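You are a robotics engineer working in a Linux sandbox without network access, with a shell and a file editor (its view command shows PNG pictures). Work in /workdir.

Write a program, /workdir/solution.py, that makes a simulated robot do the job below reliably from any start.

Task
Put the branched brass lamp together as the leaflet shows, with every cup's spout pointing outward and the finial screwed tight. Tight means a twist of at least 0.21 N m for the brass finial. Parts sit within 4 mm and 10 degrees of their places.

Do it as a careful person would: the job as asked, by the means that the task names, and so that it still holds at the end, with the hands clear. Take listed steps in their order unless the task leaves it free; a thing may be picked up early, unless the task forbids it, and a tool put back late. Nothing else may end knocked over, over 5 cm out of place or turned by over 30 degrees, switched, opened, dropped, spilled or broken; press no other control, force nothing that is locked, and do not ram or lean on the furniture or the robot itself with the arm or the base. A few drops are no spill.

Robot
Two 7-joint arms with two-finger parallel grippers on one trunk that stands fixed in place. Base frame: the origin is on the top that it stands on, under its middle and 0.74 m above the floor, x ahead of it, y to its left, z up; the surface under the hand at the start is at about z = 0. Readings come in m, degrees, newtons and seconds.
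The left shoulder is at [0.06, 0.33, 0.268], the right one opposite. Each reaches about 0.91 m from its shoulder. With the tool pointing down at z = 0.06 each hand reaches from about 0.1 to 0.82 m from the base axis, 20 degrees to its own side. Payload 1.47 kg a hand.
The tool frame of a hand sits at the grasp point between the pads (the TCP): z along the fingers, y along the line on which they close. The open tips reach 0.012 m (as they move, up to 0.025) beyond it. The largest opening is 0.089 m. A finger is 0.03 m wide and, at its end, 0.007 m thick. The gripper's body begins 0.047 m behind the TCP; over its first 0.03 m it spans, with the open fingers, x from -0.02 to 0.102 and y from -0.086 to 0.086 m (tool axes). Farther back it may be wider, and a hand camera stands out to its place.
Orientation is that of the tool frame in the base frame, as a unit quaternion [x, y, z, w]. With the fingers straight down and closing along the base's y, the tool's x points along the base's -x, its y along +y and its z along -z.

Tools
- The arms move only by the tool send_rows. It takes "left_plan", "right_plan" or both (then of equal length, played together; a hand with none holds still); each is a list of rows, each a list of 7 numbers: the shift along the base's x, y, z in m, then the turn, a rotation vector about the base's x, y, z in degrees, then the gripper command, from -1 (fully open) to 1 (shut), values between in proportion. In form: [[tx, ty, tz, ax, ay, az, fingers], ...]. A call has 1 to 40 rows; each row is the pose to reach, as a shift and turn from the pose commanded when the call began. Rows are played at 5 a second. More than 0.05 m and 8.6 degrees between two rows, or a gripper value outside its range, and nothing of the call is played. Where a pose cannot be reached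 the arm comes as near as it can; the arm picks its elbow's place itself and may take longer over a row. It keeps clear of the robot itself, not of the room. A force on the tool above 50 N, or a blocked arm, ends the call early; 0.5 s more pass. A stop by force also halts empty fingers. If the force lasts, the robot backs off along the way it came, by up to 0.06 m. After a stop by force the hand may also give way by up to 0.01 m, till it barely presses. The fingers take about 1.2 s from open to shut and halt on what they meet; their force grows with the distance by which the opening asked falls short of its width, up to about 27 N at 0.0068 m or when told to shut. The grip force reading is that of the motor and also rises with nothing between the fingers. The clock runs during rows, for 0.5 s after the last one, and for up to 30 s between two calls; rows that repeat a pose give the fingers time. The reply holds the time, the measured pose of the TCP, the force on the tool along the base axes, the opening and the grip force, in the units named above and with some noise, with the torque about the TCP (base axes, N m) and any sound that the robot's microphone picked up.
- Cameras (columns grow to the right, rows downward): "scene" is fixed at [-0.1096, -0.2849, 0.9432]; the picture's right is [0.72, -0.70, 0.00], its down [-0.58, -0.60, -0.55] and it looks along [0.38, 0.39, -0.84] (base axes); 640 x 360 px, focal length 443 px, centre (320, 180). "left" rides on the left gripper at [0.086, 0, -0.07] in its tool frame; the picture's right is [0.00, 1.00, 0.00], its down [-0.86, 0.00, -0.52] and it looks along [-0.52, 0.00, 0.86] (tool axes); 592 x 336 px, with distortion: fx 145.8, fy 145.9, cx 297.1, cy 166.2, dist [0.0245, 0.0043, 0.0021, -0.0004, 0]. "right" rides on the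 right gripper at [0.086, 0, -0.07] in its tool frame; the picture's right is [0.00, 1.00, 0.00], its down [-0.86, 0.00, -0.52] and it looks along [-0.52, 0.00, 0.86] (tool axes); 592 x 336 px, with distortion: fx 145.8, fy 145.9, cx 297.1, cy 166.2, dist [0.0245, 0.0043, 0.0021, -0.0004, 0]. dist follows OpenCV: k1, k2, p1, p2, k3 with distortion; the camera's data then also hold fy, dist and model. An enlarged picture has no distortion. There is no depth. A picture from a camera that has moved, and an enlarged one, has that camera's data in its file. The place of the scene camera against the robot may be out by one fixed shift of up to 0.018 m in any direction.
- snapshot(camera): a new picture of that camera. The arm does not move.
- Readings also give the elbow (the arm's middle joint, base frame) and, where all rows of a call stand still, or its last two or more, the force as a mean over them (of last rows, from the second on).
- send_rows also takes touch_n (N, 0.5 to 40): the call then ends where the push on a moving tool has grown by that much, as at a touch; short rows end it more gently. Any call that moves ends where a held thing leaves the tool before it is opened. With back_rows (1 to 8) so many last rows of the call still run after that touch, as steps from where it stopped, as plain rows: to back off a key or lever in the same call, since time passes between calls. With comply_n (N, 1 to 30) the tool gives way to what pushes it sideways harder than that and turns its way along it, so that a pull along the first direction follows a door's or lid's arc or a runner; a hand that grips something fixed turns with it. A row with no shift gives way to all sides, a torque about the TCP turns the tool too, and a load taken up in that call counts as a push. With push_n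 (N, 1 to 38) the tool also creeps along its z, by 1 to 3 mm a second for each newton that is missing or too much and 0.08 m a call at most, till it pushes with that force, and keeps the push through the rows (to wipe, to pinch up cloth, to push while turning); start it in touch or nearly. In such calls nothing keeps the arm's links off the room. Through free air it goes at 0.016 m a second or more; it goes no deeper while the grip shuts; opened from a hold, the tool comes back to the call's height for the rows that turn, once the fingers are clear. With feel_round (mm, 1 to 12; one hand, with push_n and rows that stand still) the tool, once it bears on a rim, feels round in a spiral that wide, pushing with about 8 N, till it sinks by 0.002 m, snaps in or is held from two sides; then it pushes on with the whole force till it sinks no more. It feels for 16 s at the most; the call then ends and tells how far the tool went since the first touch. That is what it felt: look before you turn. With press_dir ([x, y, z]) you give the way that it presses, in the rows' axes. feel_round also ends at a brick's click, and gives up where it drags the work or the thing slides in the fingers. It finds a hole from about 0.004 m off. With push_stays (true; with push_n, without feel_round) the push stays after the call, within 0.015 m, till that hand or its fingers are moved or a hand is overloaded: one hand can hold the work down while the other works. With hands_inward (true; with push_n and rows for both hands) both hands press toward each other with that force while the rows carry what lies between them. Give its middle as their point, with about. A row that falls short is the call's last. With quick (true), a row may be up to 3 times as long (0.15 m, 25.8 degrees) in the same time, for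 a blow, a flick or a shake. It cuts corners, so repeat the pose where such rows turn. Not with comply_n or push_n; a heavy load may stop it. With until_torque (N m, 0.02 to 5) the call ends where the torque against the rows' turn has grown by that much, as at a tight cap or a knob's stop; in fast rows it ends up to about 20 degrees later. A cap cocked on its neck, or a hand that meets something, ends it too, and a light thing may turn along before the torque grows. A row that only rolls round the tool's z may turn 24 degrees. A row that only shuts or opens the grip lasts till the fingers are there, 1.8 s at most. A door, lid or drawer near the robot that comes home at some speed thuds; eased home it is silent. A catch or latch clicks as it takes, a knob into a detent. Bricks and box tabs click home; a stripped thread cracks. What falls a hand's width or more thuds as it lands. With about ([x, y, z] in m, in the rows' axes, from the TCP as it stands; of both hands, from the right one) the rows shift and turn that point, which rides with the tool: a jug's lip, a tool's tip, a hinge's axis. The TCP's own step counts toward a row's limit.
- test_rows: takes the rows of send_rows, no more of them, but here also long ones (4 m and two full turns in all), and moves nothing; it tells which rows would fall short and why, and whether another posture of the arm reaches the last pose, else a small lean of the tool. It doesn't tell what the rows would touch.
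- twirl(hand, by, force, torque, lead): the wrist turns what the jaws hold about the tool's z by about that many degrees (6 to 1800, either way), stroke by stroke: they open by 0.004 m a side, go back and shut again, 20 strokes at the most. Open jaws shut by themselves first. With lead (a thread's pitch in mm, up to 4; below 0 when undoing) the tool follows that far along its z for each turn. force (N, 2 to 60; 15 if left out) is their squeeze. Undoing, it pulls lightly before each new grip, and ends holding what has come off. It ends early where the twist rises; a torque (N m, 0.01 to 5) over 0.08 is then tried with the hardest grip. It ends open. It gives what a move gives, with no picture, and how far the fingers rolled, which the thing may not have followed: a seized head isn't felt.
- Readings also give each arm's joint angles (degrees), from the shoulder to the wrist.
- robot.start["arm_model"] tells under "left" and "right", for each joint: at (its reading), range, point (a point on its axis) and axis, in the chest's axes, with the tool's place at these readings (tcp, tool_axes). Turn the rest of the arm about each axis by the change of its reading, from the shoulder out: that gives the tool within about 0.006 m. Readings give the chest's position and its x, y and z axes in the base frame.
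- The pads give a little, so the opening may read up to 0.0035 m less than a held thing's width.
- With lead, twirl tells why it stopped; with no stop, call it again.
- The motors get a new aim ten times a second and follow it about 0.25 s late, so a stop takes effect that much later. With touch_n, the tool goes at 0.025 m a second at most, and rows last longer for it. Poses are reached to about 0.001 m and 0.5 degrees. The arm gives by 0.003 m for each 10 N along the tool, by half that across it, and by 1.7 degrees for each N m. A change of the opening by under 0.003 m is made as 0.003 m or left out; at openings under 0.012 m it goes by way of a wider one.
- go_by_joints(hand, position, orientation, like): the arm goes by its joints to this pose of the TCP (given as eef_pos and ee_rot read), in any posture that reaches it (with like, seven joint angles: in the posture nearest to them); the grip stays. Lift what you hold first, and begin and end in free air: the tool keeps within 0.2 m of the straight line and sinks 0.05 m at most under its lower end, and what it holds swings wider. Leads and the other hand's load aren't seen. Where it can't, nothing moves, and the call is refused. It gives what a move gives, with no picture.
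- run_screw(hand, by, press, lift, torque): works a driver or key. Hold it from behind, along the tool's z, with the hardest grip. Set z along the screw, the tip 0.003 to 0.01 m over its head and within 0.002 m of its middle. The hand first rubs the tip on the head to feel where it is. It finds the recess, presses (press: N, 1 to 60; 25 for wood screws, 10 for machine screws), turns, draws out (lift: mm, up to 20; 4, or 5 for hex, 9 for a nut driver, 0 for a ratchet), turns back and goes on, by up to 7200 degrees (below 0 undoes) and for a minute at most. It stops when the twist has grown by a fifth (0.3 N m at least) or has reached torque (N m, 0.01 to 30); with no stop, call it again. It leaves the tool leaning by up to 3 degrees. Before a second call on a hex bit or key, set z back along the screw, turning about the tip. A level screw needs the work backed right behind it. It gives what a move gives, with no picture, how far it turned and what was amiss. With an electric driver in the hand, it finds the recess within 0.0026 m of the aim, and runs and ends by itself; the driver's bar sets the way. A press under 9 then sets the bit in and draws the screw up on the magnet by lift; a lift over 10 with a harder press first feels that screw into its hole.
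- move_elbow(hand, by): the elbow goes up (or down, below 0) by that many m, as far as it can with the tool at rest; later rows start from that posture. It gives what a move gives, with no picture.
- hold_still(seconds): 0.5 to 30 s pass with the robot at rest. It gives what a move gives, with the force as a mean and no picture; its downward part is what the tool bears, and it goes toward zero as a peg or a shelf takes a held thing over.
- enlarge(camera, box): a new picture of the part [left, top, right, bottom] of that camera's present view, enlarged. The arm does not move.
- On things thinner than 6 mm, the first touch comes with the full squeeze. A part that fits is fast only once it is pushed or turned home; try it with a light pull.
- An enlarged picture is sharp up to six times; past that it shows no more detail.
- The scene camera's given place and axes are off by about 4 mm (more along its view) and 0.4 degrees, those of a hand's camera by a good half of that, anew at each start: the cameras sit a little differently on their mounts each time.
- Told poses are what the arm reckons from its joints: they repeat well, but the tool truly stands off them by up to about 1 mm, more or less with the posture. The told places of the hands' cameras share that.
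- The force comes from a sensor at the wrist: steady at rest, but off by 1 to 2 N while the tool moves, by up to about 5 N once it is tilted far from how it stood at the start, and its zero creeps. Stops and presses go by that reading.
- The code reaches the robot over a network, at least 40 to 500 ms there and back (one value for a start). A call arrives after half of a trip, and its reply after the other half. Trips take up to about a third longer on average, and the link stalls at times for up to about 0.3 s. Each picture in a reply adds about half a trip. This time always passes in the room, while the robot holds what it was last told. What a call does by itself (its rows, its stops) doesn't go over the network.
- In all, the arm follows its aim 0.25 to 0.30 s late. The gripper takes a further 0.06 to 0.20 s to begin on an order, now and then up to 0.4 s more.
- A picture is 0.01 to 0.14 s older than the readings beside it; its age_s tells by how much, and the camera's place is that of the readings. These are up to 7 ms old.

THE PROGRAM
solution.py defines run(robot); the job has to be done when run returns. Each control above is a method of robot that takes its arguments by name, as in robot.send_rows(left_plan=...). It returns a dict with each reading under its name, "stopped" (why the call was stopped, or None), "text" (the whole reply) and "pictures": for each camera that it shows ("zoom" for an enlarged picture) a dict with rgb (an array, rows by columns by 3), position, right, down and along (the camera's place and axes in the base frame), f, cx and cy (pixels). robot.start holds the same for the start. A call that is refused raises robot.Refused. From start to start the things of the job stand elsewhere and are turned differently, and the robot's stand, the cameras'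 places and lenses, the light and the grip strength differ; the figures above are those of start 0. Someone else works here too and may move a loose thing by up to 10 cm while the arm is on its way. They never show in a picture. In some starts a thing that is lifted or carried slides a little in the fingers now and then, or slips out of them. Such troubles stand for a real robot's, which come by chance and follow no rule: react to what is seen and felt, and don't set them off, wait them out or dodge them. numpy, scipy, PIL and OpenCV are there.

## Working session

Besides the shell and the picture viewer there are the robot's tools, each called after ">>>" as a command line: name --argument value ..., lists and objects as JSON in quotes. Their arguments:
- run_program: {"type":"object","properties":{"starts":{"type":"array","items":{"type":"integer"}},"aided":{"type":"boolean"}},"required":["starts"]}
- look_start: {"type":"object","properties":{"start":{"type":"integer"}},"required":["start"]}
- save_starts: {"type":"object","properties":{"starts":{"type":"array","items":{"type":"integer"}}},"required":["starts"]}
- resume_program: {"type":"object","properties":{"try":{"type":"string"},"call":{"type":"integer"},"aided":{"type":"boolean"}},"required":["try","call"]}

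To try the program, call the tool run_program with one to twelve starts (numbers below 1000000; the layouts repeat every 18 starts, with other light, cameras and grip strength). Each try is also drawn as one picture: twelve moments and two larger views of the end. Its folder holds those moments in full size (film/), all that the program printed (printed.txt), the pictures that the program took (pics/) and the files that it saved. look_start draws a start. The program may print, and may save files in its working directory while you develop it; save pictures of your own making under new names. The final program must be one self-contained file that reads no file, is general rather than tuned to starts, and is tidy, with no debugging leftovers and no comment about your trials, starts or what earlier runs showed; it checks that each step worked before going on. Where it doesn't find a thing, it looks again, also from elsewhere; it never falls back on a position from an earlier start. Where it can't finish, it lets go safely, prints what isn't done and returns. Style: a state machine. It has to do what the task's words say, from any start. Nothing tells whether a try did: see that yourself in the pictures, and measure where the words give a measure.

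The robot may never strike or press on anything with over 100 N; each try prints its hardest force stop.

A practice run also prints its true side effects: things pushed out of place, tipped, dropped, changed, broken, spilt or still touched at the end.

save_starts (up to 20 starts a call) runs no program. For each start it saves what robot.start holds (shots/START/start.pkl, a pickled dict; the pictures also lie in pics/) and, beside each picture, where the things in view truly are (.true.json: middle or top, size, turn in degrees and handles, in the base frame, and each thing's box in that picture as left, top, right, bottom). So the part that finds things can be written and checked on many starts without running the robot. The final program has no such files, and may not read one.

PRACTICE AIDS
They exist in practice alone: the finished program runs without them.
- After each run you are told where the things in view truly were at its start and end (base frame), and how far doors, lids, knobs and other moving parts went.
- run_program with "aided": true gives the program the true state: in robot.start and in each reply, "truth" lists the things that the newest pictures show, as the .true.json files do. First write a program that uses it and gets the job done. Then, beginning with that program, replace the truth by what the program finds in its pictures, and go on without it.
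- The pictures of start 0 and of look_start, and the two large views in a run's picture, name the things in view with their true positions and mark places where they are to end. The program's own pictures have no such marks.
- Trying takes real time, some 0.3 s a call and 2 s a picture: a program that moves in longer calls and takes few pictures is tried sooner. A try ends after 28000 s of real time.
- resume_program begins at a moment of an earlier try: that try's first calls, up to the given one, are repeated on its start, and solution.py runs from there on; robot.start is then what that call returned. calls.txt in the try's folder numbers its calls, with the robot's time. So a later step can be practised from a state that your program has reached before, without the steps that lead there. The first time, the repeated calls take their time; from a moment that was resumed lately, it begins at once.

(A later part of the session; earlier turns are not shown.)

>>> run_program --starts '[2,16]'

```text
start 2: the program ran to its end; ended at 3381 s after 3229 calls; force stops 0; side effects: none; picture: runs/018_start2/film.png
truly, at the start (base frame, m): brass lamp foot middle [0.31, 0.11, 0.118], turned -76.0 degrees; thick brass stem middle [0.435, 0.27, 0.029], turned -90.0 degrees; brass hub middle [0.438, 0.365, 0.014], turned -90.0 degrees; slim brass stem middle [0.438, 0.455, 0.034], turned -90.0 degrees; wide brass ring middle [0.33, 0.262, 0.011], turned -90.0 degrees; brass oil dish middle [0.422, -0.15, 0.016], turned -90.0 degrees; small brass bead middle [0.438, -0.255, 0.012], turned -90.0 degrees; lamp arm middle [0.238, -0.336, 0.014], turned -25.0 degrees; oil cup middle [0.26, -0.195, 0.02], turned 0.0 degrees; lamp arm middle [0.298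, -0.042, 0.018], turned -22.0 degrees; oil cup middle [0.26, -0.122, 0.02], turned 0.0 degrees; lamp arm middle [0.369, -0.337, 0.022], turned -127.0 degrees; oil cup middle [0.327, -0.16, 0.02], turned 0.0 degrees; lamp arm middle [0.187, 0.491, 0.019], turned -174.0 degrees; oil cup middle [0.26, 0.335, 0.02], turned 0.0 degrees; lamp arm middle [0.362, 0.416, 0.026], turned 59.0 degrees
truly, at the end (base frame, m): brass lamp foot middle [0.31, 0.11, 0.118], turned -76.0 degrees; thick brass stem middle [0.31, 0.109, 0.065], turned -118.0 degrees; brass hub middle [0.31, 0.109, 0.1], turned -42.0 degrees; slim brass stem middle [0.311, 0.109, 0.14], turned -135.0 degrees; wide brass ring middle [0.311, 0.11, 0.177], turned 163.0 degrees; brass oil dish middle [0.311, 0.11, 0.196], turned -36.0 degrees; small brass bead middle [0.311, 0.11, 0.216], turned 11.0 degrees; lamp arm middle [0.264, 0.151, 0.116], turned 138.0 degrees; oil cup middle [0.289, 0.008, 0.139], turned -104.0 degrees; lamp arm middle [0.37, 0.129, 0.116], turned 18.0 degrees; oil cup middle [0.212, 0.077, 0.139], turned -159.0 degrees; lamp arm middle [0.357, 0.067, 0.116], turned -42.0 degrees; oil cup middle [0.233, 0.178, 0.139], turned 137.0 degrees; lamp arm middle [0.323, 0.17, 0.116], turned 78.0 degrees; oil cup middle [0.388, 0.04, 0.139], turned -44.0 degrees; lamp arm middle [0.251, 0.09, 0.116], turned -162.0 degrees
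carry: dropped the thick stem
carry: dropped the hub
carry: dropped the slim stem
carry: dropped the arm
carry: dropped the cup
carry: dropped the cup
let_go: the cup sits askew
carry: dropped the cup
pick: the cup slipped
carry: dropped the cup
carry: dropped the cup
the cup is not where it was put
carry: dropped the cup
carry: dropped the ring
carry: dropped the dish
carry: dropped the bead
carry: dropped the finial
pick: the fingers missed the finial
pick: the finial slipped
The lamp is put together and its finial is tight.

start 16: the program ran to its end; ended at 4716 s after 3857 calls; force stops 0; side effects: lamp arm was dropped, not set down; lamp upper stem was dropped, not set down; lamp bead was dropped, not set down; lamp cup was dropped, not set down; lamp cup was dropped, not set down; lamp arm was dropped, not set down; picture: runs/018_start16/film.png
truly, at the start (base frame, m): brass lamp foot middle [0.354, 0.091, 0.118], turned -79.0 degrees; thick brass stem middle [0.452, 0.252, 0.029], turned -89.0 degrees; brass hub middle [0.453, 0.347, 0.014], turned -89.0 degrees; slim brass stem middle [0.451, 0.437, 0.034], turned -89.0 degrees; wide brass ring middle [0.348, 0.241, 0.011], turned -89.0 degrees; brass oil dish middle [0.422, -0.15, 0.016], turned -90.0 degrees; small brass bead middle [0.438, -0.255, 0.012], turned -90.0 degrees; lamp arm middle [0.265, -0.297, 0.034], turned -90.0 degrees; oil cup middle [0.26, -0.195, 0.02], turned 0.0 degrees; lamp arm middle [0.376, -0.421, 0.018], turned 139.0 degrees; oil cup middle [0.26, -0.122, 0.02], turned 0.0 degrees; lamp arm middle [0.187, -0.269, 0.019], turned -161.0 degrees; oil cup middle [0.327, -0.16, 0.02], turned 0.0 degrees; lamp arm middle [0.308, 0.498, 0.022], turned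 14.0 degrees; oil cup middle [0.276, 0.313, 0.02], turned 1.0 degrees; lamp arm middle [0.208, 0.287, 0.018], turned -70.0 degrees
truly, at the end (base frame, m): brass lamp foot middle [0.354, 0.091, 0.118], turned -79.0 degrees; thick brass stem middle [0.354, 0.09, 0.065], turned -145.0 degrees; brass hub middle [0.354, 0.09, 0.1], turned -87.0 degrees; slim brass stem middle [0.354, 0.091, 0.14], turned 4.0 degrees; wide brass ring middle [0.353, 0.091, 0.177], turned 165.0 degrees; brass oil dish middle [0.354, 0.091, 0.196], turned -81.0 degrees; small brass bead middle [0.354, 0.091, 0.216], turned -83.0 degrees; lamp arm middle [0.357, 0.028, 0.116], turned -87.0 degrees; oil cup middle [0.359, -0.013, 0.139], turned -88.0 degrees; lamp arm middle [0.351, 0.153, 0.116], turned 93.0 degrees; oil cup middle [0.262, 0.138, 0.139], turned 153.0 degrees; lamp arm middle [0.299, 0.119, 0.116], turned 153.0 degrees; oil cup middle [0.349, 0.194, 0.139], turned 96.0 degrees; lamp arm middle [0.302, 0.056, 0.116], turned -147.0 degrees; oil cup middle [0.441, 0.146, 0.139], turned 34.0 degrees; lamp arm middle [0.409, 0.061, 0.116], turned -27.0 degrees
carry: dropped the thick stem
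carry: dropped the hub
pick: the slim stem is not where it was
carry: dropped the slim stem
carry: dropped the arm
carry: dropped the arm
pick: the right hand fell short of its goal
carry: dropped the arm
set_down: there is no free way for the right hand
carry: dropped the arm
the arm is not where it was put
carry: dropped the cup
carry: dropped the cup
carry: dropped the cup
carry: dropped the cup
carry: dropped the cup
carry: the cup slipped
carry: dropped the cup
the cup is not where it was put
the cup is not where it was put
carry: dropped the cup
the cup is not where it was put
carry: dropped the ring
carry: dropped the dish
carry: dropped the bead
carry: dropped the finial
The lamp is put together and its finial is tight.
```

```bash
cd /workdir; cut -c1-200 o1.txt; for s in 2 16; do echo == $s; grep -E '^ *[0-9]+\.[0-9] #' runs/018_start$s/log.txt | grep -E 'DROP|PRINT|STATE (pick|set_down|push)|blocked|left the tool|thud' | grep -v 'carry: dropped' | sed -E 's/ q \[[^]]*\]//; s/cpu [0-9.]+ //; s/STATE //; s/ F \[.*\] w/ w/' | cut -c1-150 | awk '!/tilt [0-9] hold 0/' ; done
```

```text
seed 4 [310 152  18] tilt 61 yaw -177 -> -1
  ring       left  38.2s [316 238  13] 0 0 p2.6 lean  30 az   45 q [  4   2   1 152  30  51  25] h0 [11.   0.  21.3] -> tilt 0 [561 330   7] p0.4 lean  30 az   45 q [-10  40   3  94  17  71  29]
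  PUSH cup left 33s [310 152  18] way -120 tip [329.3 185.5  27.8] p7.4 lean  45 az   60 q [ -1  10   2 146  45  60  25] -> [293 122  18] tilt 62
  NO WAY
seed 16 [300 368  16] tilt 62 yaw 144 -> 1
  PUSH cup left 19s [300 368  16] way -120 tip [312.1 388.8  39.6] p6.5 lean  25 az    0 q [-10   0   0 147  -5  58  -6] -> [281 337  20] tilt 27
  cup        right  2.4s [281 337  20] 27 149 p2.3 lean   0 az    3 q [67 45  4 89 10 29 58] h0 [ 8.   0.  14.7] -> lamp  p0.8 lean  20 az   60 q [ 59   9   0 114   0  77  -1]
seed 27 [155 383  15] tilt 62 yaw -128 -> 1
  PUSH cup left 20s [155 383  15] way 90 tip [155.5 351.4  35.2] p6.4 lean  45 az    0 q [ -5  -5   0 161  -3  68  -2] -> [155 419  17] tilt 62
  cup        left   0.4s [155 419  17] 62 -129 p4.8 lean  42 az  -12 q [-12  -7   1 165 -21  62  -8] h0 [11.   0.  19.7] -> lamp  p0.5 lean -20 az   60 q [ 59   0   0 127 -19  65 130]
cup [(-1, 1), (1, 2)]
seed 0 [193 238  18] tilt 34 yaw -137 -> 2
  PUSH ring left 20s [193 238  18] way 180 tip [231.5 238.   28.5] p9.3 lean  25 az    0 q [ 20 -11  -1 161  10  54  12] -> [158 237  15] tilt 38
  ring       left  14.1s [158 237  15] 38 -148 p4.3 lean  42 az    0 q [ 24  -2   0 161  13  63  12] h0 [11.   0.  21.3] -> tilt 90 [522 414  20] p0.4 lean -10 az  -90 q [ -17   20    2  125   14   38
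  ring       left   0.4s [522 414  20] 89 -179 p2.6 lean  38 az  -80 q [  9  19  -6 133 -69  41 -23] h0 [ 8.   0.  18.3] -> lamp  p1.3 lean -50 az -150 q [  29    1   -1  132   40   83 -141]
seed 7 [349 156  19] tilt 57 yaw 74 -> -1
  PUSH ring left 26s [349 156  19] way -150 tip [379.  173.5  33.8] p8.8 lean  45 az   60 q [  0  15   3 136  44  62  29] -> [319 139   7] tilt 0
  NO WAY
ring [(-1, 1), (2, 1)]
== 2
 107.6 #112 DROP thick stem [435.9 271.   63.6]
 242.8 #242 DROP hub [438.2 365.6  63.5]
 370.0 #371 DROP slim stem [437.7 454.8  63.7]
 520.1 #535 pick left arm 5 price 1.1 lean 15 az -40 at [362.3 414.9  26. ] tilt 16 hold 0
 533.8 #545 DROP arm [350.3 391.6 124.1]
 580.7 #632 pick left arm 5 price 3.6 lean 19 az 92 at [187.2 490.4  21.4] tilt 12 hold 0
 634.2 #670 pick left arm 6 price 2.9 lean -49 az 147 at [335.1 533.8  12.3] tilt 70 hold 0
 719.8 #739 pick right arm 8 price 5.2 lean -53 az 60 at [ 239.4 -336.5   15.7] tilt 63 hold 0
 762.0 #773 pick left arm 9 price 2.8 lean -9 az 106 at [367.9 437.4  18. ] tilt 109 hold 0
 795.2 #787 set_down left arm 9 
 808.6 #801 pick left arm 9 price 4.3 lean 40 az -120 at [565.8 446.9   7.6] tilt 90 hold 0
 821.6 #810 set_down left arm 9 
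 909.4 #889 DROP cup [255.2 261.2  62.9]
1024.3 #1015 DROP cup [253.6 335.2  62.3]
1072.7 #1102 pick left cup 11 price 4.0 lean -47 az 139 at [266.3 333.4  20.7] tilt 70 hold 0
1133.4 #1136 PRINT let_go: the cup sits askew
1178.5 #1172 DROP cup [ 253.3 -121.4   62.9]
1231.6 #1261 pick right cup 12 price 4.4 lean -48 az 168 at [ 265.2 -118.9   18.5] tilt 62 hold 0
1304.9 #1300    call send_rows {} [ 323.5 -159.   102.7] w 0.0225 | row 6: the held thing left the tool 
1304.9 #1300 PRINT pick: the cup slipped
1388.6 #1401 DROP cup [ 320.2 -160.1   62.5]
1495.0 #1517 pick right cup 14 price 2.2 lean 29 az 53 at [ 333.9 -154.4   19.2] tilt 80 hold 0
1512.5 #1528 DROP cup [ 317.1 -165.   122.4]
1559.6 #1616 pick left cup 14 price 4.2 lean 42 az 10 at [242.9 248.9  28.2] tilt 88 hold 0
1600.0 #1627 set_down left cup 14 
1620.3 #1644 PRINT the cup is not where it was put
1662.9 #1724 pick left cup 14 price 1.8 lean 9 az -42 at [600.2 393.5  10.8] tilt 59 hold 0
1698.3 #1738 set_down left cup 14 
1750.9 #1783 pick right cup 15 price 5.5 lean -49 az 133 at [ 348.3 -116.5   20.6] tilt 179 hold 1
1806.7 #1797 DROP cup [ 345.7 -112.3   95.1]
1858.5 #1884 pick right cup 15 price 5.3 lean -50 az 164 at [ 348.4 -114.    20.3] tilt 179 hold 1
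1912.2 #1897 set_down right cup 15 
1935.8 #1913 pick left cup 15 price 3.6 lean -47 az 139 at [146.7  27.4  22.2] tilt 89 hold 0
1960.8 #1925 pick left cup 15 price 2.3 lean -48 az 144 at [141.5  24.5  23.1] tilt 89 hold 0
2020.2 #1963 DROP ring [330.3 260.4  62.7]
2185.7 #2125 DROP dish [ 421.5 -150.9  204.4]
2340.3 #2289 DROP bead [ 436.6 -255.7   63.1]
2454.7 #2417 DROP finial [ 436.  -323.7  177.4]
2522.6 #2512 pick right finial 19 price 0.4 lean 9 az -30 at [ 435.2 -284.3   37. ] tilt 11 hold 0
2527.5 #2518 pick right finial 19 price 0.4 lean 20 az -29 at [ 438.5 -286.5   37.5] tilt 20 hold 0
2537.8 #2527 PRINT pick: the fingers missed the finial
2584.8 #2610 pick right finial 19 price 1.1 lean 20 az 106 at [ 429.7 -267.6   16.3] tilt 110 hold 0
2616.7 #2625 set_down right finial 19 
2630.7 #2639 pick right finial 19 price 0.6 lean -1 az -60 at [ 573.3 -315.5   13.2] tilt 89 hold 0
2641.5 #2647 set_down right finial 19 
2652.7 #2661 pick right finial 19 price 1.4 lean 4 az -60 at [ 576.3 -400.8   10.9] tilt 94 hold 0
2663.7 #2669 set_down right finial 19 
2677.8 #2683 pick right finial 19 price 0.8 lean -2 az 60 at [ 554.6 -485.5   12.7] tilt 88 hold 0
2689.1 #2692 set_down right finial 19 
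2701.6 #2706 pick right finial 19 price 0.8 lean -2 az 30 at [ 543.2 -515.1   12.6] tilt 88 hold 0
2712.8 #2714    call send_rows {} [ 530.3 -523.    91.1] w 0.0 | row 7: the held thing left the tool 
2712.8 #2714 PRINT pick: the finial slipped
2758.6 #2796 pick right finial 19 price 0.5 lean 10 az 16 at [ 563.4 -661.    12. ] tilt 110 hold 0
2784.7 #2809 set_down right finial 19 
2798.2 #2823 pick right finial 19 price 4.7 lean -57 az 90 at [ 544.2 -510.5   12.3] tilt 87 hold 0
2807.9 #2829 pick right finial 19 price 2.4 lean 32 az -93 at [ 545.2 -511.    21.1] tilt 72 hold 0
2817.5 #2836 pick right finial 19 price 1.9 lean 33 az -95 at [ 542.8 -508.4   23.8] tilt 63 hold 0
2831.6 #2847 set_down right finial 19 
2850.1 #2875 pick right finial 19 price 0.7 lean -1 az 30 at [ 543.3 -444.2   12.8] tilt 89 hold 0
2861.9 #2884 set_down right finial 19 
2875.2 #2898 pick right finial 19 price 0.6 lean -1 az -60 at [ 574.  -364.1   13.3] tilt 89 hold 0
2886.7 #2907 set_down right finial 19 
2898.1 #2921 pick right finial 19 price 0.6 lean -1 az -60 at [ 573.4 -394.6   13.3] tilt 89 hold 0
2909.5 #2930 set_down right finial 19 
2921.2 #2944 pick right finial 19 price 1.3 lean 8 az -90 at [ 553.3 -501.1    9.6] tilt 98 hold 0
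2932.0 #2952 set_down right finial 19 
2943.9 #2966 pick right finial 19 price 4.8 lean -53 az 94 at [ 554.3 -470.9   13. ] tilt 83 hold 0
2961.3 #2977 set_down right finial 19 
2971.6 #2989 pick right finial 19 price 1.2 lean 9 az -90 at [ 530.9 -444.5   11.5] tilt 89 hold 0
2986.7 #2998 set_down right finial 19 
2999.8 #3012 pick right finial 19 price 0.7 lean -1 az 30 at [ 553.7 -413.7   12.7] tilt 89 hold 0
3011.8 #3021 set_down right finial 19 
3025.2 #3035 pick right finial 19 price 0.6 lean -1 az -60 at [ 574.  -385.    13.2] tilt 89 hold 0
3036.9 #3044 set_down right finial 19 
3050.3 #3058 pick right finial 19 price 0.8 lean -1 az 30 at [ 553.5 -484.9   12.1] tilt 89 hold 0
3061.7 #3067 set_down right finial 19 
3075.5 #3081 pick right finial 19 price 4.4 lean -57 az 91 at [ 534.1 -524.7   13.1] tilt 87 hold 0
3092.4 #3092 set_down right finial 19 
3380.8 #3229 PRINT The lamp is put together and its finial is tight.
== 16
 130.3 #114 DROP thick stem [450.9 252.6  63. ]
 287.1 #243 DROP hub [452.3 346.8  62.9]
 429.0 #368 PRINT pick: the slim stem is not where it was
 528.7 #468 DROP slim stem [452.9 365.3 245.6]
 590.0 #553 pick left slim stem 3 price 2.6 lean -35 az -58 at [436.7 411.9  19. ] tilt 85 hold 0
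 673.8 #596 DROP arm [193.5 320.3 195.8]
 783.6 #716 pick left arm 5 price 0.5 lean 19 az 111 at [304.  497.7  24.4] tilt 19 hold 0
 857.6 #764 DROP arm [138.5 488.4  74.7]
 974.2 #882 pick right arm 7 price 6.2 lean 44 az 69 at [ 185.9 -271.1   21.2] tilt 11 hold 0
 990.4 #888 PRINT pick: the right hand fell short of its goal
1050.3 #974 pick right arm 7 price 6.3 lean 29 az 18 at [ 185.9 -271.2   21.2] tilt 11 hold 1
1088.1 #990 DROP arm [ 226.  -256.2  196.9]
1150.4 #1075 pick right arm 7 price 4.6 lean 18 az 37 at [204.9 260.5  11.4] tilt 102 hold 0
1203.0 #1091 set_down right arm 7 
1203.0 #1091 PRINT set_down: there is no free way for the right hand
1215.4 #1099 set_down right arm 7 
1237.2 #1113 pick right arm 7 price 5.4 lean -50 az 119 at [134.5  23.6   9.4] tilt 90 hold 0
1256.0 #1124 set_down right arm 7 
1314.3 #1171 pick left arm 8 price 5.4 lean 39 az 28 at [150.3 434.2   8.6] tilt 91 hold 0
1350.1 #1188 DROP arm [133.4 477.8  65.8]
1415.2 #1276 pick left arm 8 price 4.7 lean 40 az 70 at [155.6 444.5  22.3] tilt 178 hold 3
1456.1 #1288 set_down left arm 8 
1484.5 #1306 PRINT the arm is not where it was put
1541.8 #1388 pick left arm 8 price 1.9 lean 18 az -115 at [175.6  -3.9   9.2] tilt 92 hold 0
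1592.9 #1404 set_down left arm 8 
1616.9 #1420 pick left arm 8 price 3.9 lean -49 az 54 at [573.7 443.6   8.5] tilt 89 hold 0
1632.9 #1430 set_down left arm 8 
1722.6 #1495 DROP cup [ 251.7 -195.8  137.8]
1786.0 #1583 pick left arm 9 price 6.1 lean -50 az -123 at [ 195.4 -205.5   12.4] tilt 70 hold 0
1862.0 #1626 DROP cup [271.2 237.8 232.8]
2000.2 #1753 DROP cup [ 251.9 -120.6   63. ]
2158.7 #1886 DROP cup [ 321.9 -162.2   64.6]
2286.0 #2006 pick left cup 13 price 2.7 lean -44 az -165 at [ 264.5 -194.    17.6] tilt 64 hold 0
2319.8 #2023 DROP cup [ 247.5 -195.1   74.8]
2387.5 #2112 pick right cup 13 price 3.8 lean -44 az 150 at [ 264.  -196.    18.4] tilt 63 hold 0
2422.9 #2122    call send_rows {} [ 283.2 -156.8  211.7] w 0.0189 | row 4: the held thing left the tool 
2422.9 #2122 PRINT carry: the cup slipped
2485.3 #2206 pick right cup 13 price 3.4 lean -46 az 176 at [ 279.4 -178.6   14.8] tilt 60 hold 0
2550.2 #2244 pick left cup 14 price 3.2 lean -45 az -15 at [ 242.6 -124.1   27.6] tilt 85 hold 0
2575.2 #2255 pick left cup 14 price 2.8 lean 40 az 165 at [ 240.9 -120.3   24.7] tilt 90 hold 0
2586.6 #2261 pick left cup 14 price 3.2 lean -47 az -20 at [ 241.4 -124.4   29. ] tilt 88 hold 0
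2606.2 #2271 DROP cup [ 255.  -130.9   80.3]
2673.4 #2360 pick left cup 14 price 1.8 lean 20 az 62 at [307.2 276.7  20.4] tilt 179 hold 1
2733.1 #2374 set_down left cup 14 
2757.3 #2390 PRINT the cup is not where it was put
2812.9 #2470 push left cup 14 
2942.5 #2572 pick left cup 14 price 4.2 lean 0 az 73 at [587.3 369.7  13. ] tilt 60 hold 1
2998.6 #2585 set_down left cup 14 
3016.0 #2599 pick left cup 14 price 4.1 lean -2 az 58 at [572.3 454.3  12.9] tilt 62 hold 1
3052.0 #2607 set_down left cup 14 
3072.5 #2622 PRINT the cup is not where it was put
3130.8 #2706 pick left cup 14 price 1.7 lean 10 az 47 at [598.9 466.5  10.7] tilt 60 hold 0
3168.3 #2719 set_down left cup 14 
3240.6 #2771 push left cup 15 
3345.2 #2869 push left cup 15 
3465.0 #2968 pick right cup 15 price 4.8 lean 38 az 114 at [ 233.1 -112.4   22.8] tilt 88 hold 0
3481.2 #2973 pick right cup 15 price 2.2 lean 9 az 109 at [ 220.8 -118.5   24.7] tilt 99 hold 0
3510.3 #2978 pick left cup 15 price 1.6 lean 15 az -83 at [ 214.4 -112.5   23.2] tilt 95 hold 0
3552.9 #2989 pick left cup 15 price 2.7 lean 3 az -83 at [ 219.1 -104.8   23. ] tilt 87 hold 1
3594.1 #3000 DROP cup [ 205.2 -119.1  115.7]
3655.4 #3085 pick right cup 15 price 2.9 lean -46 az 155 at [189.9 -93.4  27.4] tilt 146 hold 1
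3705.1 #3094 set_down right cup 15 
3729.5 #3109 PRINT the cup is not where it was put
3789.9 #3194 pick right cup 15 price 3.6 lean -42 az 120 at [117.8  56.2  18.5] tilt 62 hold 0
3896.2 #3244 DROP ring [344.9 238.8 135. ]
4054.4 #3378 DROP dish [ 400.6 -138.5   64. ]
4198.0 #3515 DROP bead [ 422.1 -242.5   62.8]
4338.3 #3643 DROP finial [ 424.4 -310.3   62.9]
4715.8 #3857 PRINT The lamp is put together and its finial is tight.
```

```bash
cd /workdir; ls; ls src exp runs; wc -l src/*.py; cat build.sh
```

```text
build.sh
dev.py
devu.py
ed.py
exp
log.txt
m0.png
m1.png
m2.png
mont.py
o1.txt
o2.txt
pics
runs
shots
solution.py
src
src_013
src_016
src_017
start0
t1.py
t10.py
t11.py
t12.py
t13.py
t14.py
t15.py
t16.py
t17.py
t18.py
t19.py
t2.py
t20.py
t21.py
t22.py
t23.py
t24.py
t25.py
t26.py
t27.py
t3.py
t4.py
t5.py
t6.py
t7.py
t8.py
t9.py
exp:
e0.py
e1.py
e2.py
e3.py
e4.py
e5.py
e6.py
e7.py
e8.py
e9.py
kin0.py
lib0.py
log.py
state.py

runs:
002_start7
003_start4
004_start7
005_start3
006_start7
007_start5
008_start3
009_start6
010_start11
010_start12
010_start17
010_start2
010_start5
010_start8
011_start0
011_start1
011_start2
011_start3
011_start4
011_start5
011_start6
011_start7
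011_start8
012_start4
012_start7
012_start9
013_start10
013_start13
013_start14
013_start4
013_start7
013_start9
014_start13
015_start13
016_start0
016_start11
016_start12
016_start15
016_start5
016_start7
017_start1
017_start2
017_start3
017_start4
017_start6
017_start8
018_start16
018_start2

src:
10_geometry.py
20_mesh.py
30_parts.py
40_vision.py
45_finding.py
50_kinematics.py
60_hand.py
65_space.py
70_table.py
75_arms.py
80_job.py
   94 src/10_geometry.py
   96 src/20_mesh.py
  174 src/30_parts.py
  215 src/40_vision.py
  194 src/45_finding.py
   56 src/50_kinematics.py
  233 src/60_hand.py
  210 src/65_space.py
  187 src/70_table.py
   68 src/75_arms.py
  451 src/80_job.py
 1978 total
#!/bin/bash
cd /workdir
if [ $# -eq 0 ]; then cat src/[0-9]*.py | grep -v 'TRACE(' > solution.py; else cat src/[0-9]*.py exp/state.py exp/log.py "$@" > solution.py; fi
python3 -c "import ast;ast.parse(open('solution.py').read())"
```

```bash
cd /workdir; cat src/80*.py
```

```text
# ---------------------------------------------------------------- the job

HOVER = 0.06
TIGHT = 0.3
PATIENCE = 40


def around(thing, margin=0.01):
    """The corners of a box round a thing."""
    points = thing.kind.shape.points
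    return thing.pose(corners(*np.c_[points.min(0) - margin, points.max(0) + margin]))


class Job:
    """The state machine: each state is a method that returns the next state, or None at the end.

    prepare -> survey -> choose -> pick -> carry -> thread or plug -> let_go or screw -> choose ... -> survey
    A part that cannot be fitted as it is held goes by set_down; every Trouble leads to recover.
    """

    def __init__(self, robot):
        self.arms = Arms(Link(robot))
        self.table = self.arms.table
        self.hand = self.arms.hands[0]
        self.thing = None
        self.stance = None
        self.tight = False
        self.inspected = False
        self.most_fitted = 0
        self.patience, self.troubles, self.surveys = PATIENCE, 0, 0

    @property
    def to_do(self):
        return lacking(LEAFLET_ORDER, self.table.lamp)

    def run(self, state):
        while state and self.patience > 0:
            TRACE('state', self, state)
            try:
                state = state()
            except Trouble as trouble:
                print(f'{state.__name__}: {trouble}')
                self.troubles += 1
                self.patience -= 2
                state = self.recover
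        self.finish()

    def take_on(self, thing):
        """Count a part as fitted; a lamp that has grown renews the patience."""
        self.table.lamp.append(thing)
        self.inspected = False
        if len(self.table.lamp) > self.most_fitted:
            self.most_fitted = len(self.table.lamp)
            self.patience, self.troubles, self.surveys = PATIENCE, 0, 0
            for hand in self.arms.hands:
                hand.failed = []

    # ------------------------------------------------------------ looking

    def prepare(self):
        """Lift both hands clear, take them to their sides and calibrate their cameras."""
        for hand in self.arms.hands:
            hand.glide(hand.pose.shifted(0.06 * UP))
            hand.glide(Pose([min(hand.pose.p[0], 0.5), hand.pose.p[1], 0.39], hand.pose.R))
        for hand in sorted(self.arms.hands, key=lambda hand: -hand.side * hand.pose.p[1]):
            for y, azimuth in [(0.55, 165), (0.45, 120), (0.5, 0)]:
                self.arms.travel(hand, Pose([0.36, y * hand.side, 0.4], facing(azimuth * hand.side)))
                if hand.calibrate():
                    break
        return self.survey

    def survey(self):
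        """Look over the whole table, make sure of what is known and find what is missing."""
        table = self.table
        zones = [self.arms.photograph(hand, self.surveys) for hand in (self.hand, self.arms.other(self.hand))]
        views = zones[0][0] + zones[1][0]
        self.surveys += 1
        self.patience -= 2
        if not table.of(LEAFLET):
            leaflet = find_leaflet([zone[0][-1] for zone in zones])
            table.things += [leaflet, Thing(WALL, leaflet.pose)]
        trays = [tray for zone in zones for tray in find_trays(*zone)]
        if len(trays) >= len(table.of(*TRAYS)):
            table.things = [thing for thing in table.things if thing.kind not in TRAYS] + trays
        for thing in table.loose(*LEAFLET_ORDER):
            if not table.refit(showing(views, thing), thing):
                table.forget(thing)
        if not table.follow_lamp(zones, views):
            print('survey: the foot of the lamp is not in sight')
            return self.survey
        table.check_lamp(views)
        known = table.of(LEAFLET, FOOT, *LEAFLET_ORDER)
        for thing in find_parts(zones, lacking(LEAFLET_ORDER, known + [self.hand.held] * bool(self.hand.held)), known):
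            table.things.append(thing)
            if thing.pose.tilt > 10:
                table.refit(showing(views, thing), thing)
        for thing in table.loose(*LEAFLET_ORDER):
            table.ground(thing)
        self.inspected = True
        return self.carry if self.hand.held else self.choose

    # ------------------------------------------------------------ taking a part

    def in_lamp(self, hand, thing):
        """Like upright and lying: the places that a part may be put at, and how far the hand may lean on it."""
        return self.table.places(thing.kind), thing.kind.lean

    def upright(self, hand, thing):
        return self.table.spots(self.arms.space(hand, thing), thing, turn(EY, 6.5 * (thing.kind is ARM))), 60

    def lying(self, hand, thing):
        space, roll = self.arms.space(hand, thing), 15 * round(heading(thing.pose.R[2]) / 15)
        rests = [turn(EY, -90) @ turn(UP, spin) for spin in ((0, -30, 30) if thing.kind is CUP else [-roll])]
        if thing.kind is ARM:
            rests = [turn(EY, -5.2) @ turn(EX, side) for side in (-90, 90)]
        return [place for R in rests
                for place in open_to_slanted_grip(space, thing.kind, self.table.spots(space, thing, R))], 180

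    def as_it_lies(self, hand, thing):
        return self.table.spots(self.arms.space(hand, thing), thing, thing.pose.R), 180

    def options(self, wanted):
        """What to take next and where to put it, best first; what is in the way of the wanted parts is moved."""
        wanted.sort(key=lambda thing: (thing is not self.thing) * np.linalg.norm(thing.middle - self.table.foot.middle))
        covered = [thing for thing in wanted if self.table.covered(thing)]
        aims = [self.in_lamp, self.upright, self.lying, self.as_it_lies]
        yield from [(thing, aim) for aim in aims for thing in wanted if thing not in covered]
        yield from [(thing, aim) for thing in self.table.neighbours(wanted) for aim in aims[1:]]
        yield from [(thing, aim) for aim in aims for thing in covered]

    def best_plan(self, thing, aim=None):
        """Settle on the hand and stance to take a thing for an aim, or else to push it; returns whether there is one."""
        bound = np.inf
        for hand in sorted(self.arms.hands, key=lambda hand: -hand.side * thing.middle[1]):
            extra = 0.3 * (hand is not self.hand) + 6 * max(-hand.side * thing.middle[1], 0)
            if extra < bound:
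                scene = self.arms.space(hand), self.arms.space(hand, thing), thing
                stance = plan_picking(*scene, *aim(hand, thing), bound - extra) if aim else plan_pushing(*scene, bound - extra)
                if stance:
                    bound, choice = stance.price + extra, (hand, thing, stance)
        if bound < np.inf:
            self.hand, self.thing, self.stance = choice
        return bound < np.inf

    def choose(self):
        """Decide which part comes next, which hand takes it and how."""
        if not self.to_do:
            return self.reach_finial if not self.tight else self.survey if not self.inspected else None
        self.patience -= 1
        wanted = self.table.loose(self.to_do[0])
        if not wanted:
            print(f'choose: no {self.to_do[0].name} is in sight')
            return self.survey
        if any(self.best_plan(thing, aim) for thing, aim in self.options(wanted)):
            return self.pick
        if any(self.best_plan(thing) for thing in wanted):
            return self.push
        raise Trouble(f'no way was found to take the {self.to_do[0].name}')

    def pick(self):
        """Make sure of the part from close by, grip it and lift it."""
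        hand, thing, table = self.hand, self.thing, self.table
        kind, hold, lift = thing.kind, self.stance.hold, HOVER * way_up(self.stance.pose)
        grip = thing.pose.inv() * self.stance.pose
        hand.hold = hold
        hand.set_jaws(hold.width + JAW_ROOM)
        self.arms.send(hand, self.stance.pose.shifted(lift), self.stance.joints)
        view = hand.look(around(thing, 0.03))
        if not table.refit([view], thing):
            print(f'pick: the {kind.name} is not where it was')
            hand.failed.append(self.stance.pose)
            table.forget(thing)
            return self.survey
        for other in table.loose(*TRAYS, *LEAFLET_ORDER):
            if other is not thing and np.linalg.norm(other.middle - thing.middle) < other.kind.shape.radius + 0.07:
                table.refit([view], other, loosely=False)
        table.ground(thing)
        pose = thing.pose * grip
        price = self.arms.space(hand).crowding(pose, self.stance.joints, hold.width + JAW_ROOM, 0.0002)
        if price == np.inf or pose.degrees_to(self.stance.pose) > 10:
            return self.choose
        hand.glide(pose.shifted(0.75 * lift))
        if hand.feel(pose, 4) > 0.002:
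            raise Trouble(f'the hand met something on its way to the {kind.name}')
        hand.set_jaws(0)
        if abs(hand.width - hold.width + 0.001) > 0.003:
            raise Trouble(f'the fingers missed the {kind.name}')
        grasp = hand.pose.inv() * thing.pose
        hand.held, hand.grasp = thing, grasp.shifted(-grasp(hold.point)[1] * EY)
        table.forget(thing)
        hand.glide(hand.pose.shifted(lift), 0.012)
        hand.regard(hand.look(around(Thing(kind, hand.load))))
        return self.carry

    def carry(self):
        """Take the held part over the lamp, if it is the next one and can be fitted as it is held."""
        hand, kind = self.hand, self.hand.held.kind
        places = self.table.places(kind) if self.to_do[:1] == [kind] else []
        self.stance = plan_placing(self.arms.space(hand), hand.hold, hand.grasp, places, kind.lean + 6, least=0.0004)
        if not self.stance:
            return self.set_down
        lowest = (self.stance.pose * hand.grasp)(kind.shape.points)[:, 2].min()
        self.arms.send(hand, self.stance.pose.shifted((ROD_TOP + 0.025 - lowest) * UP), self.stance.joints)
        return self.thread if kind.seat else self.plug

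    # ------------------------------------------------------------ fitting it

    def strayed(self):
        """Whether the held part has moved so far in the fingers that the way to put it down has to be planned anew."""
        planned, needed = self.stance.pose, self.hand.bringing(self.stance.place)
        strayed = np.linalg.norm(needed.p - planned.p) > 0.004 or needed.degrees_to(planned) > 6
        self.patience -= strayed
        return strayed

    def lose_lamp(self):
        print('the lamp is not where it was')
        self.hand.failed.append(self.stance.pose)
        return self.survey

    def thread(self):
        """Find the tip of the rod from two sides and lower the held part over it."""
        hand, kind, over = self.hand, self.hand.held.kind, self.hand.pose
        tip = Thing(ROD_TIP, self.table.foot.pose)
        views = []
        for side in (-1, 1):
            hand.glide(over.shifted(level(over.R @ [-0.03, 0.045 * side, 0])))
            views.append(hand.look(np.vstack([around(tip), around(Thing(kind, hand.load))]), 3))
            hand.regard(views[-1])
        if self.strayed():
            return self.carry
        if kind is FINIAL and np.linalg.norm(hand.grasp(np.outer([0, 0.03], UP))[:, :2], axis=1).max() > 0.0018:
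            return self.set_down
        result = self.table.measure(views, tip, spread([0.004, 0.004, 0.001], [0.1, 0.1, 0]), tries=100, slack=0)
        if result.found < 0.65:
            return self.lose_lamp()
        self.table.move_lamp(result.pose(ROD_TOP * UP))
        place = Pose(self.table.seats(kind)[0].p, turn(UP, hand.load.yaw))
        self.enter(place.shifted((ROD_TOP - kind.seat) * UP))
        if kind is FINIAL:
            self.thing.pose, hand.held = hand.load, None
            self.table.things.append(self.thing)
            self.take_on(self.thing)
            self.tight = False
            return self.screw
        self.seat(place)
        return self.let_go

    def plug(self):
        """Find the hole in the hub or the socket of the arm, and lower the held part into it."""
        hand, kind, table = self.hand, self.hand.held.kind, self.table
        place = self.stance.place
        support = min(table.fitted(HUB if kind is ARM else ARM), key=lambda part: np.linalg.norm(part.middle - place.p))
        seat = support.pose.inv() * place
        view = hand.look(around(table.foot, 0.03))
        result = table.measure([view], table.foot, spread([0.003, 0.003, 0.0005], [0.1, 0.1, 0]))
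        if result.found < 0.55:
            return self.lose_lamp()
        table.move_lamp(result.pose.p)
        views = []
        for height in (0.06, 0.028 if kind is ARM else 0.04):
            hand.glide(hand.bringing((support.pose * seat).shifted(height * UP)))
            views.append(hand.look(np.vstack([around(support), around(Thing(kind, hand.load))]), 3))
            hand.regard(views[-1])
            if self.strayed():
                return self.carry
            doubt = spread([0.0015, 0.0015, 0.001], [0.2, 0.2, 4] if kind is ARM else [2, 2, 3])
            result = table.measure(views, support, doubt)
            if result.found < 0.55:
                return self.lose_lamp()
            if kind is ARM:
                table.move_hub(result.pose)
            support.pose = result.pose
        place = support.pose * seat
        place = Pose(place.p, turn(UP, place.yaw))
        self.enter(place.shifted((0.015 if kind is ARM else 0.014) * UP))
        self.seat(place)
        return self.let_go

    def enter(self, mouth):
        """Lower the held part past the pose at which it meets its mate, and feel for the way in if it catches."""
        hand = self.hand
        depth, enough = (0.006, 0.0015) if hand.held.kind is FINIAL else (0.008, 0.006)
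        hand.glide(hand.bringing(mouth.shifted(0.012 * UP)))
        hand.glide(hand.bringing(mouth.shifted(0.004 * UP)))
        short = hand.feel(hand.bringing(mouth.shifted(-depth * UP)), 2.5, 0.002)
        TRACE('entry', self, mouth, short)
        if depth - short < enough:
            hand.follow([hand.pose] * 2, push_n=8, feel_round=3, press_dir=[0, 0, -1])
            TRACE('round', self, mouth, short)
            if hand.load.p[2] > mouth.p[2] - 0.001:
                raise Trouble(f'the {hand.held.kind.name} does not go in')

    def seat(self, place):
        """Lower the held part until it is borne, which has to be at its place."""
        hand, kind = self.hand, self.hand.held.kind
        for height, newtons, step in [(0.006, 8, 0.005), (-0.0015, 3, 0.002), (0.001, 9, 0.002)]:
            above = hand.load.p[2] - place.p[2] - height
            if above > 0.0015:
                hand.feel(hand.pose.shifted(-above * UP), newtons, step)
        TRACE('seated', self, place, 0)
        if hand.load.p[2] > place.p[2] + 0.0025:
            hand.regard(hand.look(around(Thing(kind, hand.load)), 3))
        if hand.load.p[2] > place.p[2] + 0.0035:
            raise Trouble(f'the {kind.name} does not come to rest at its place')
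        hand.held.pose = place

    def leave(self):
        """Release the held part and back away; returns whether it is then seen where it was left."""
        hand, thing = self.hand, self.hand.held
        hand.release()
        self.table.things.append(thing)
        hand.glide(hand.pose.shifted(HOVER * way_up(hand.pose)), 0.012)
        if self.table.refit([hand.look(around(thing), 3)], thing):
            return True
        print(f'the {thing.kind.name} is not where it was put')
        self.table.forget(thing)
        return False

    def let_go(self):
        """Release the fitted part and see that it sits right; if not, it will be gripped anew."""
        if not self.leave():
            return self.survey
        if self.table.sits_right(self.thing.kind, self.thing.pose):
            self.take_on(self.thing)
        else:
            print(f'let_go: the {self.thing.kind.name} sits askew')
        return self.choose

    def screw(self):
        """Turn the finial down its thread, until it is at its seat and a new grip turns it no further."""
        hand, finial = self.hand, self.table.fitted(FINIAL)[0]
        self.patience -= 1
        firm, turned = hand.twirl(1080, TIGHT)
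        finial.pose = Pose([*finial.pose.p[:2], hand.load.p[2]])
        if not self.table.refit([hand.look(around(finial), 3)], finial):
            raise Trouble('the finial is not seen on the rod')
        if firm and turned < 15 and finial.pose.p[2] < FINIAL.seat + 0.003:
            self.tight = True
            hand.glide(hand.pose.shifted(0.075 * UP), 0.012)
            return self.choose
        if firm and turned < 15:
            print('screw: the finial binds above its seat')
            hand.twirl(-360, 2 * TIGHT)
        elif abs(finial.pose.p[2] - hand.load.p[2]) > 0.003:
            hand.glide(hand.pose.shifted((finial.pose.p[2] - hand.load.p[2]) * UP))
        return self.screw

    def reach_finial(self):
        """Bring the open fingers round a finial that is on the rod but not yet tight."""
        hand, finial = self.hand, self.table.fitted(FINIAL)[0]
        hand.hold = FINIAL.holds[0]
        hand.grasp = Grip(hand.hold, 0, 1, 0, 0).pose.inv()
        hand.set_jaws(hand.hold.width + JAW_ROOM)
        self.arms.send(hand, hand.bringing(Pose(finial.pose.p + 0.07 * UP)))
        if not self.table.refit([hand.look(around(finial), 3)], finial):
            raise Trouble('the finial is not seen on the rod')
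        if hand.feel(hand.bringing(Pose(finial.pose.p)), 4) > 0.002:
            raise Trouble('the hand met something on its way to the finial')
        return self.screw

    # ------------------------------------------------------------ other ways out

    def push(self):
        """Push a part that offers no grip to where it has more room."""
        hand, start, end = self.hand, self.stance.pose, self.stance.place
        hand.hold = None
        hand.set_jaws(0)
        self.arms.send(hand, start.shifted(HOVER * way_up(start)), self.stance.joints)
        if hand.feel(start, 4) < 0.004:
            hand.feel(end, 5)
        hand.failed.append(start)
        hand.feel(Pose([*start.p[:2], hand.pose.p[2]], start.R), 5)
        self.get_clear()
        return self.survey

    def rests(self):
        """Lists of places for the held part, best first; the last ones are to topple from, as upright as can be."""
        hand, thing = self.hand, self.hand.held
        thing.pose, space = hand.load, self.arms.space(hand)
        yield from (aim(hand, thing)[0] for aim in (self.upright, self.lying))
        tools = [turn(towards(way), lean) @ facing(0) for way in range(0, 360, 45) for lean in (20, 35, 50)]
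        for R in sorted((tool @ hand.grasp.R for tool in [*tools, facing(0), hand.pose.R]), key=lambda R: -R[2, 2]):
            yield self.table.spots(space, thing, R)

    def plan_setting_down(self):
        hand, space = self.hand, self.arms.space(self.hand)
        for places in self.rests():
            stance = plan_placing(space, hand.hold, hand.grasp, places, 180)
            if stance:
                return stance
        raise Trouble(f'there is no free spot for the {hand.held.kind.name}')

    def set_down(self):
        """Put the held part on a free spot, from where it can be gripped anew."""
        hand = self.hand
        for _ in range(3):
            self.stance = self.plan_setting_down()
            self.arms.send(hand, self.stance.pose.shifted(0.05 * UP), self.stance.joints)
            seen = hand.find_load()
            if not self.strayed():
                break
        else:
            raise Trouble(f'the {hand.held.kind.name} keeps moving in the fingers')
        if seen:
            hand.glide(hand.bringing(self.stance.place.shifted(0.01 * UP)))
        hand.feel(hand.bringing(self.stance.place.shifted(-0.004 * UP)), 1.5, 0.002)
        hand.held.pose = hand.load
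        return self.choose if self.leave() else self.survey

    def get_clear(self):
        """Let things settle, open the fingers unless they hold a part, and back away gently."""
        hand = self.hand
        hand.link('hold_still', seconds=1)
        if hand.empty:
            hand.held = None
        if not hand.held and hand.hold:
            hand.set_jaws(max(hand.width, hand.hold.width) + JAW_ROOM)
        if hand.pose.p[2] < 0.33:
            hand.feel(hand.pose.shifted(HOVER * way_up(hand.pose)), 10)

    def recover(self):
        """Get clear after a trouble and try again, each time going further back."""
        hand = self.hand
        if self.stance:
            hand.failed.append(self.stance.pose)
        self.get_clear()
        if not hand.held:
            return self.survey
        if not hand.find_load():
            return self.set_down
        return [self.set_down, self.carry, self.survey][self.troubles % 3]

    def finish(self):
        """Put down what is still held, take the hands clear and tell what is not done."""
        try:
            if self.patience <= 0:
                self.get_clear()
            if self.hand.held:
                self.set_down()
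            for hand in (self.hand, self.arms.other(self.hand)):
                self.arms.park(hand)
        except Trouble as trouble:
            print(f'finish: {trouble}')
        undone = [f'{self.to_do.count(kind)} x {kind.name} not fitted' for kind in dict.fromkeys(self.to_do)]
        undone += ['finial not screwed tight'] * (not self.tight)
        print('Not done: ' + ', '.join(undone) if undone else 'The lamp is put together and its finial is tight.')


def run(robot):
    job = Job(robot)
    job.run(job.prepare)
```

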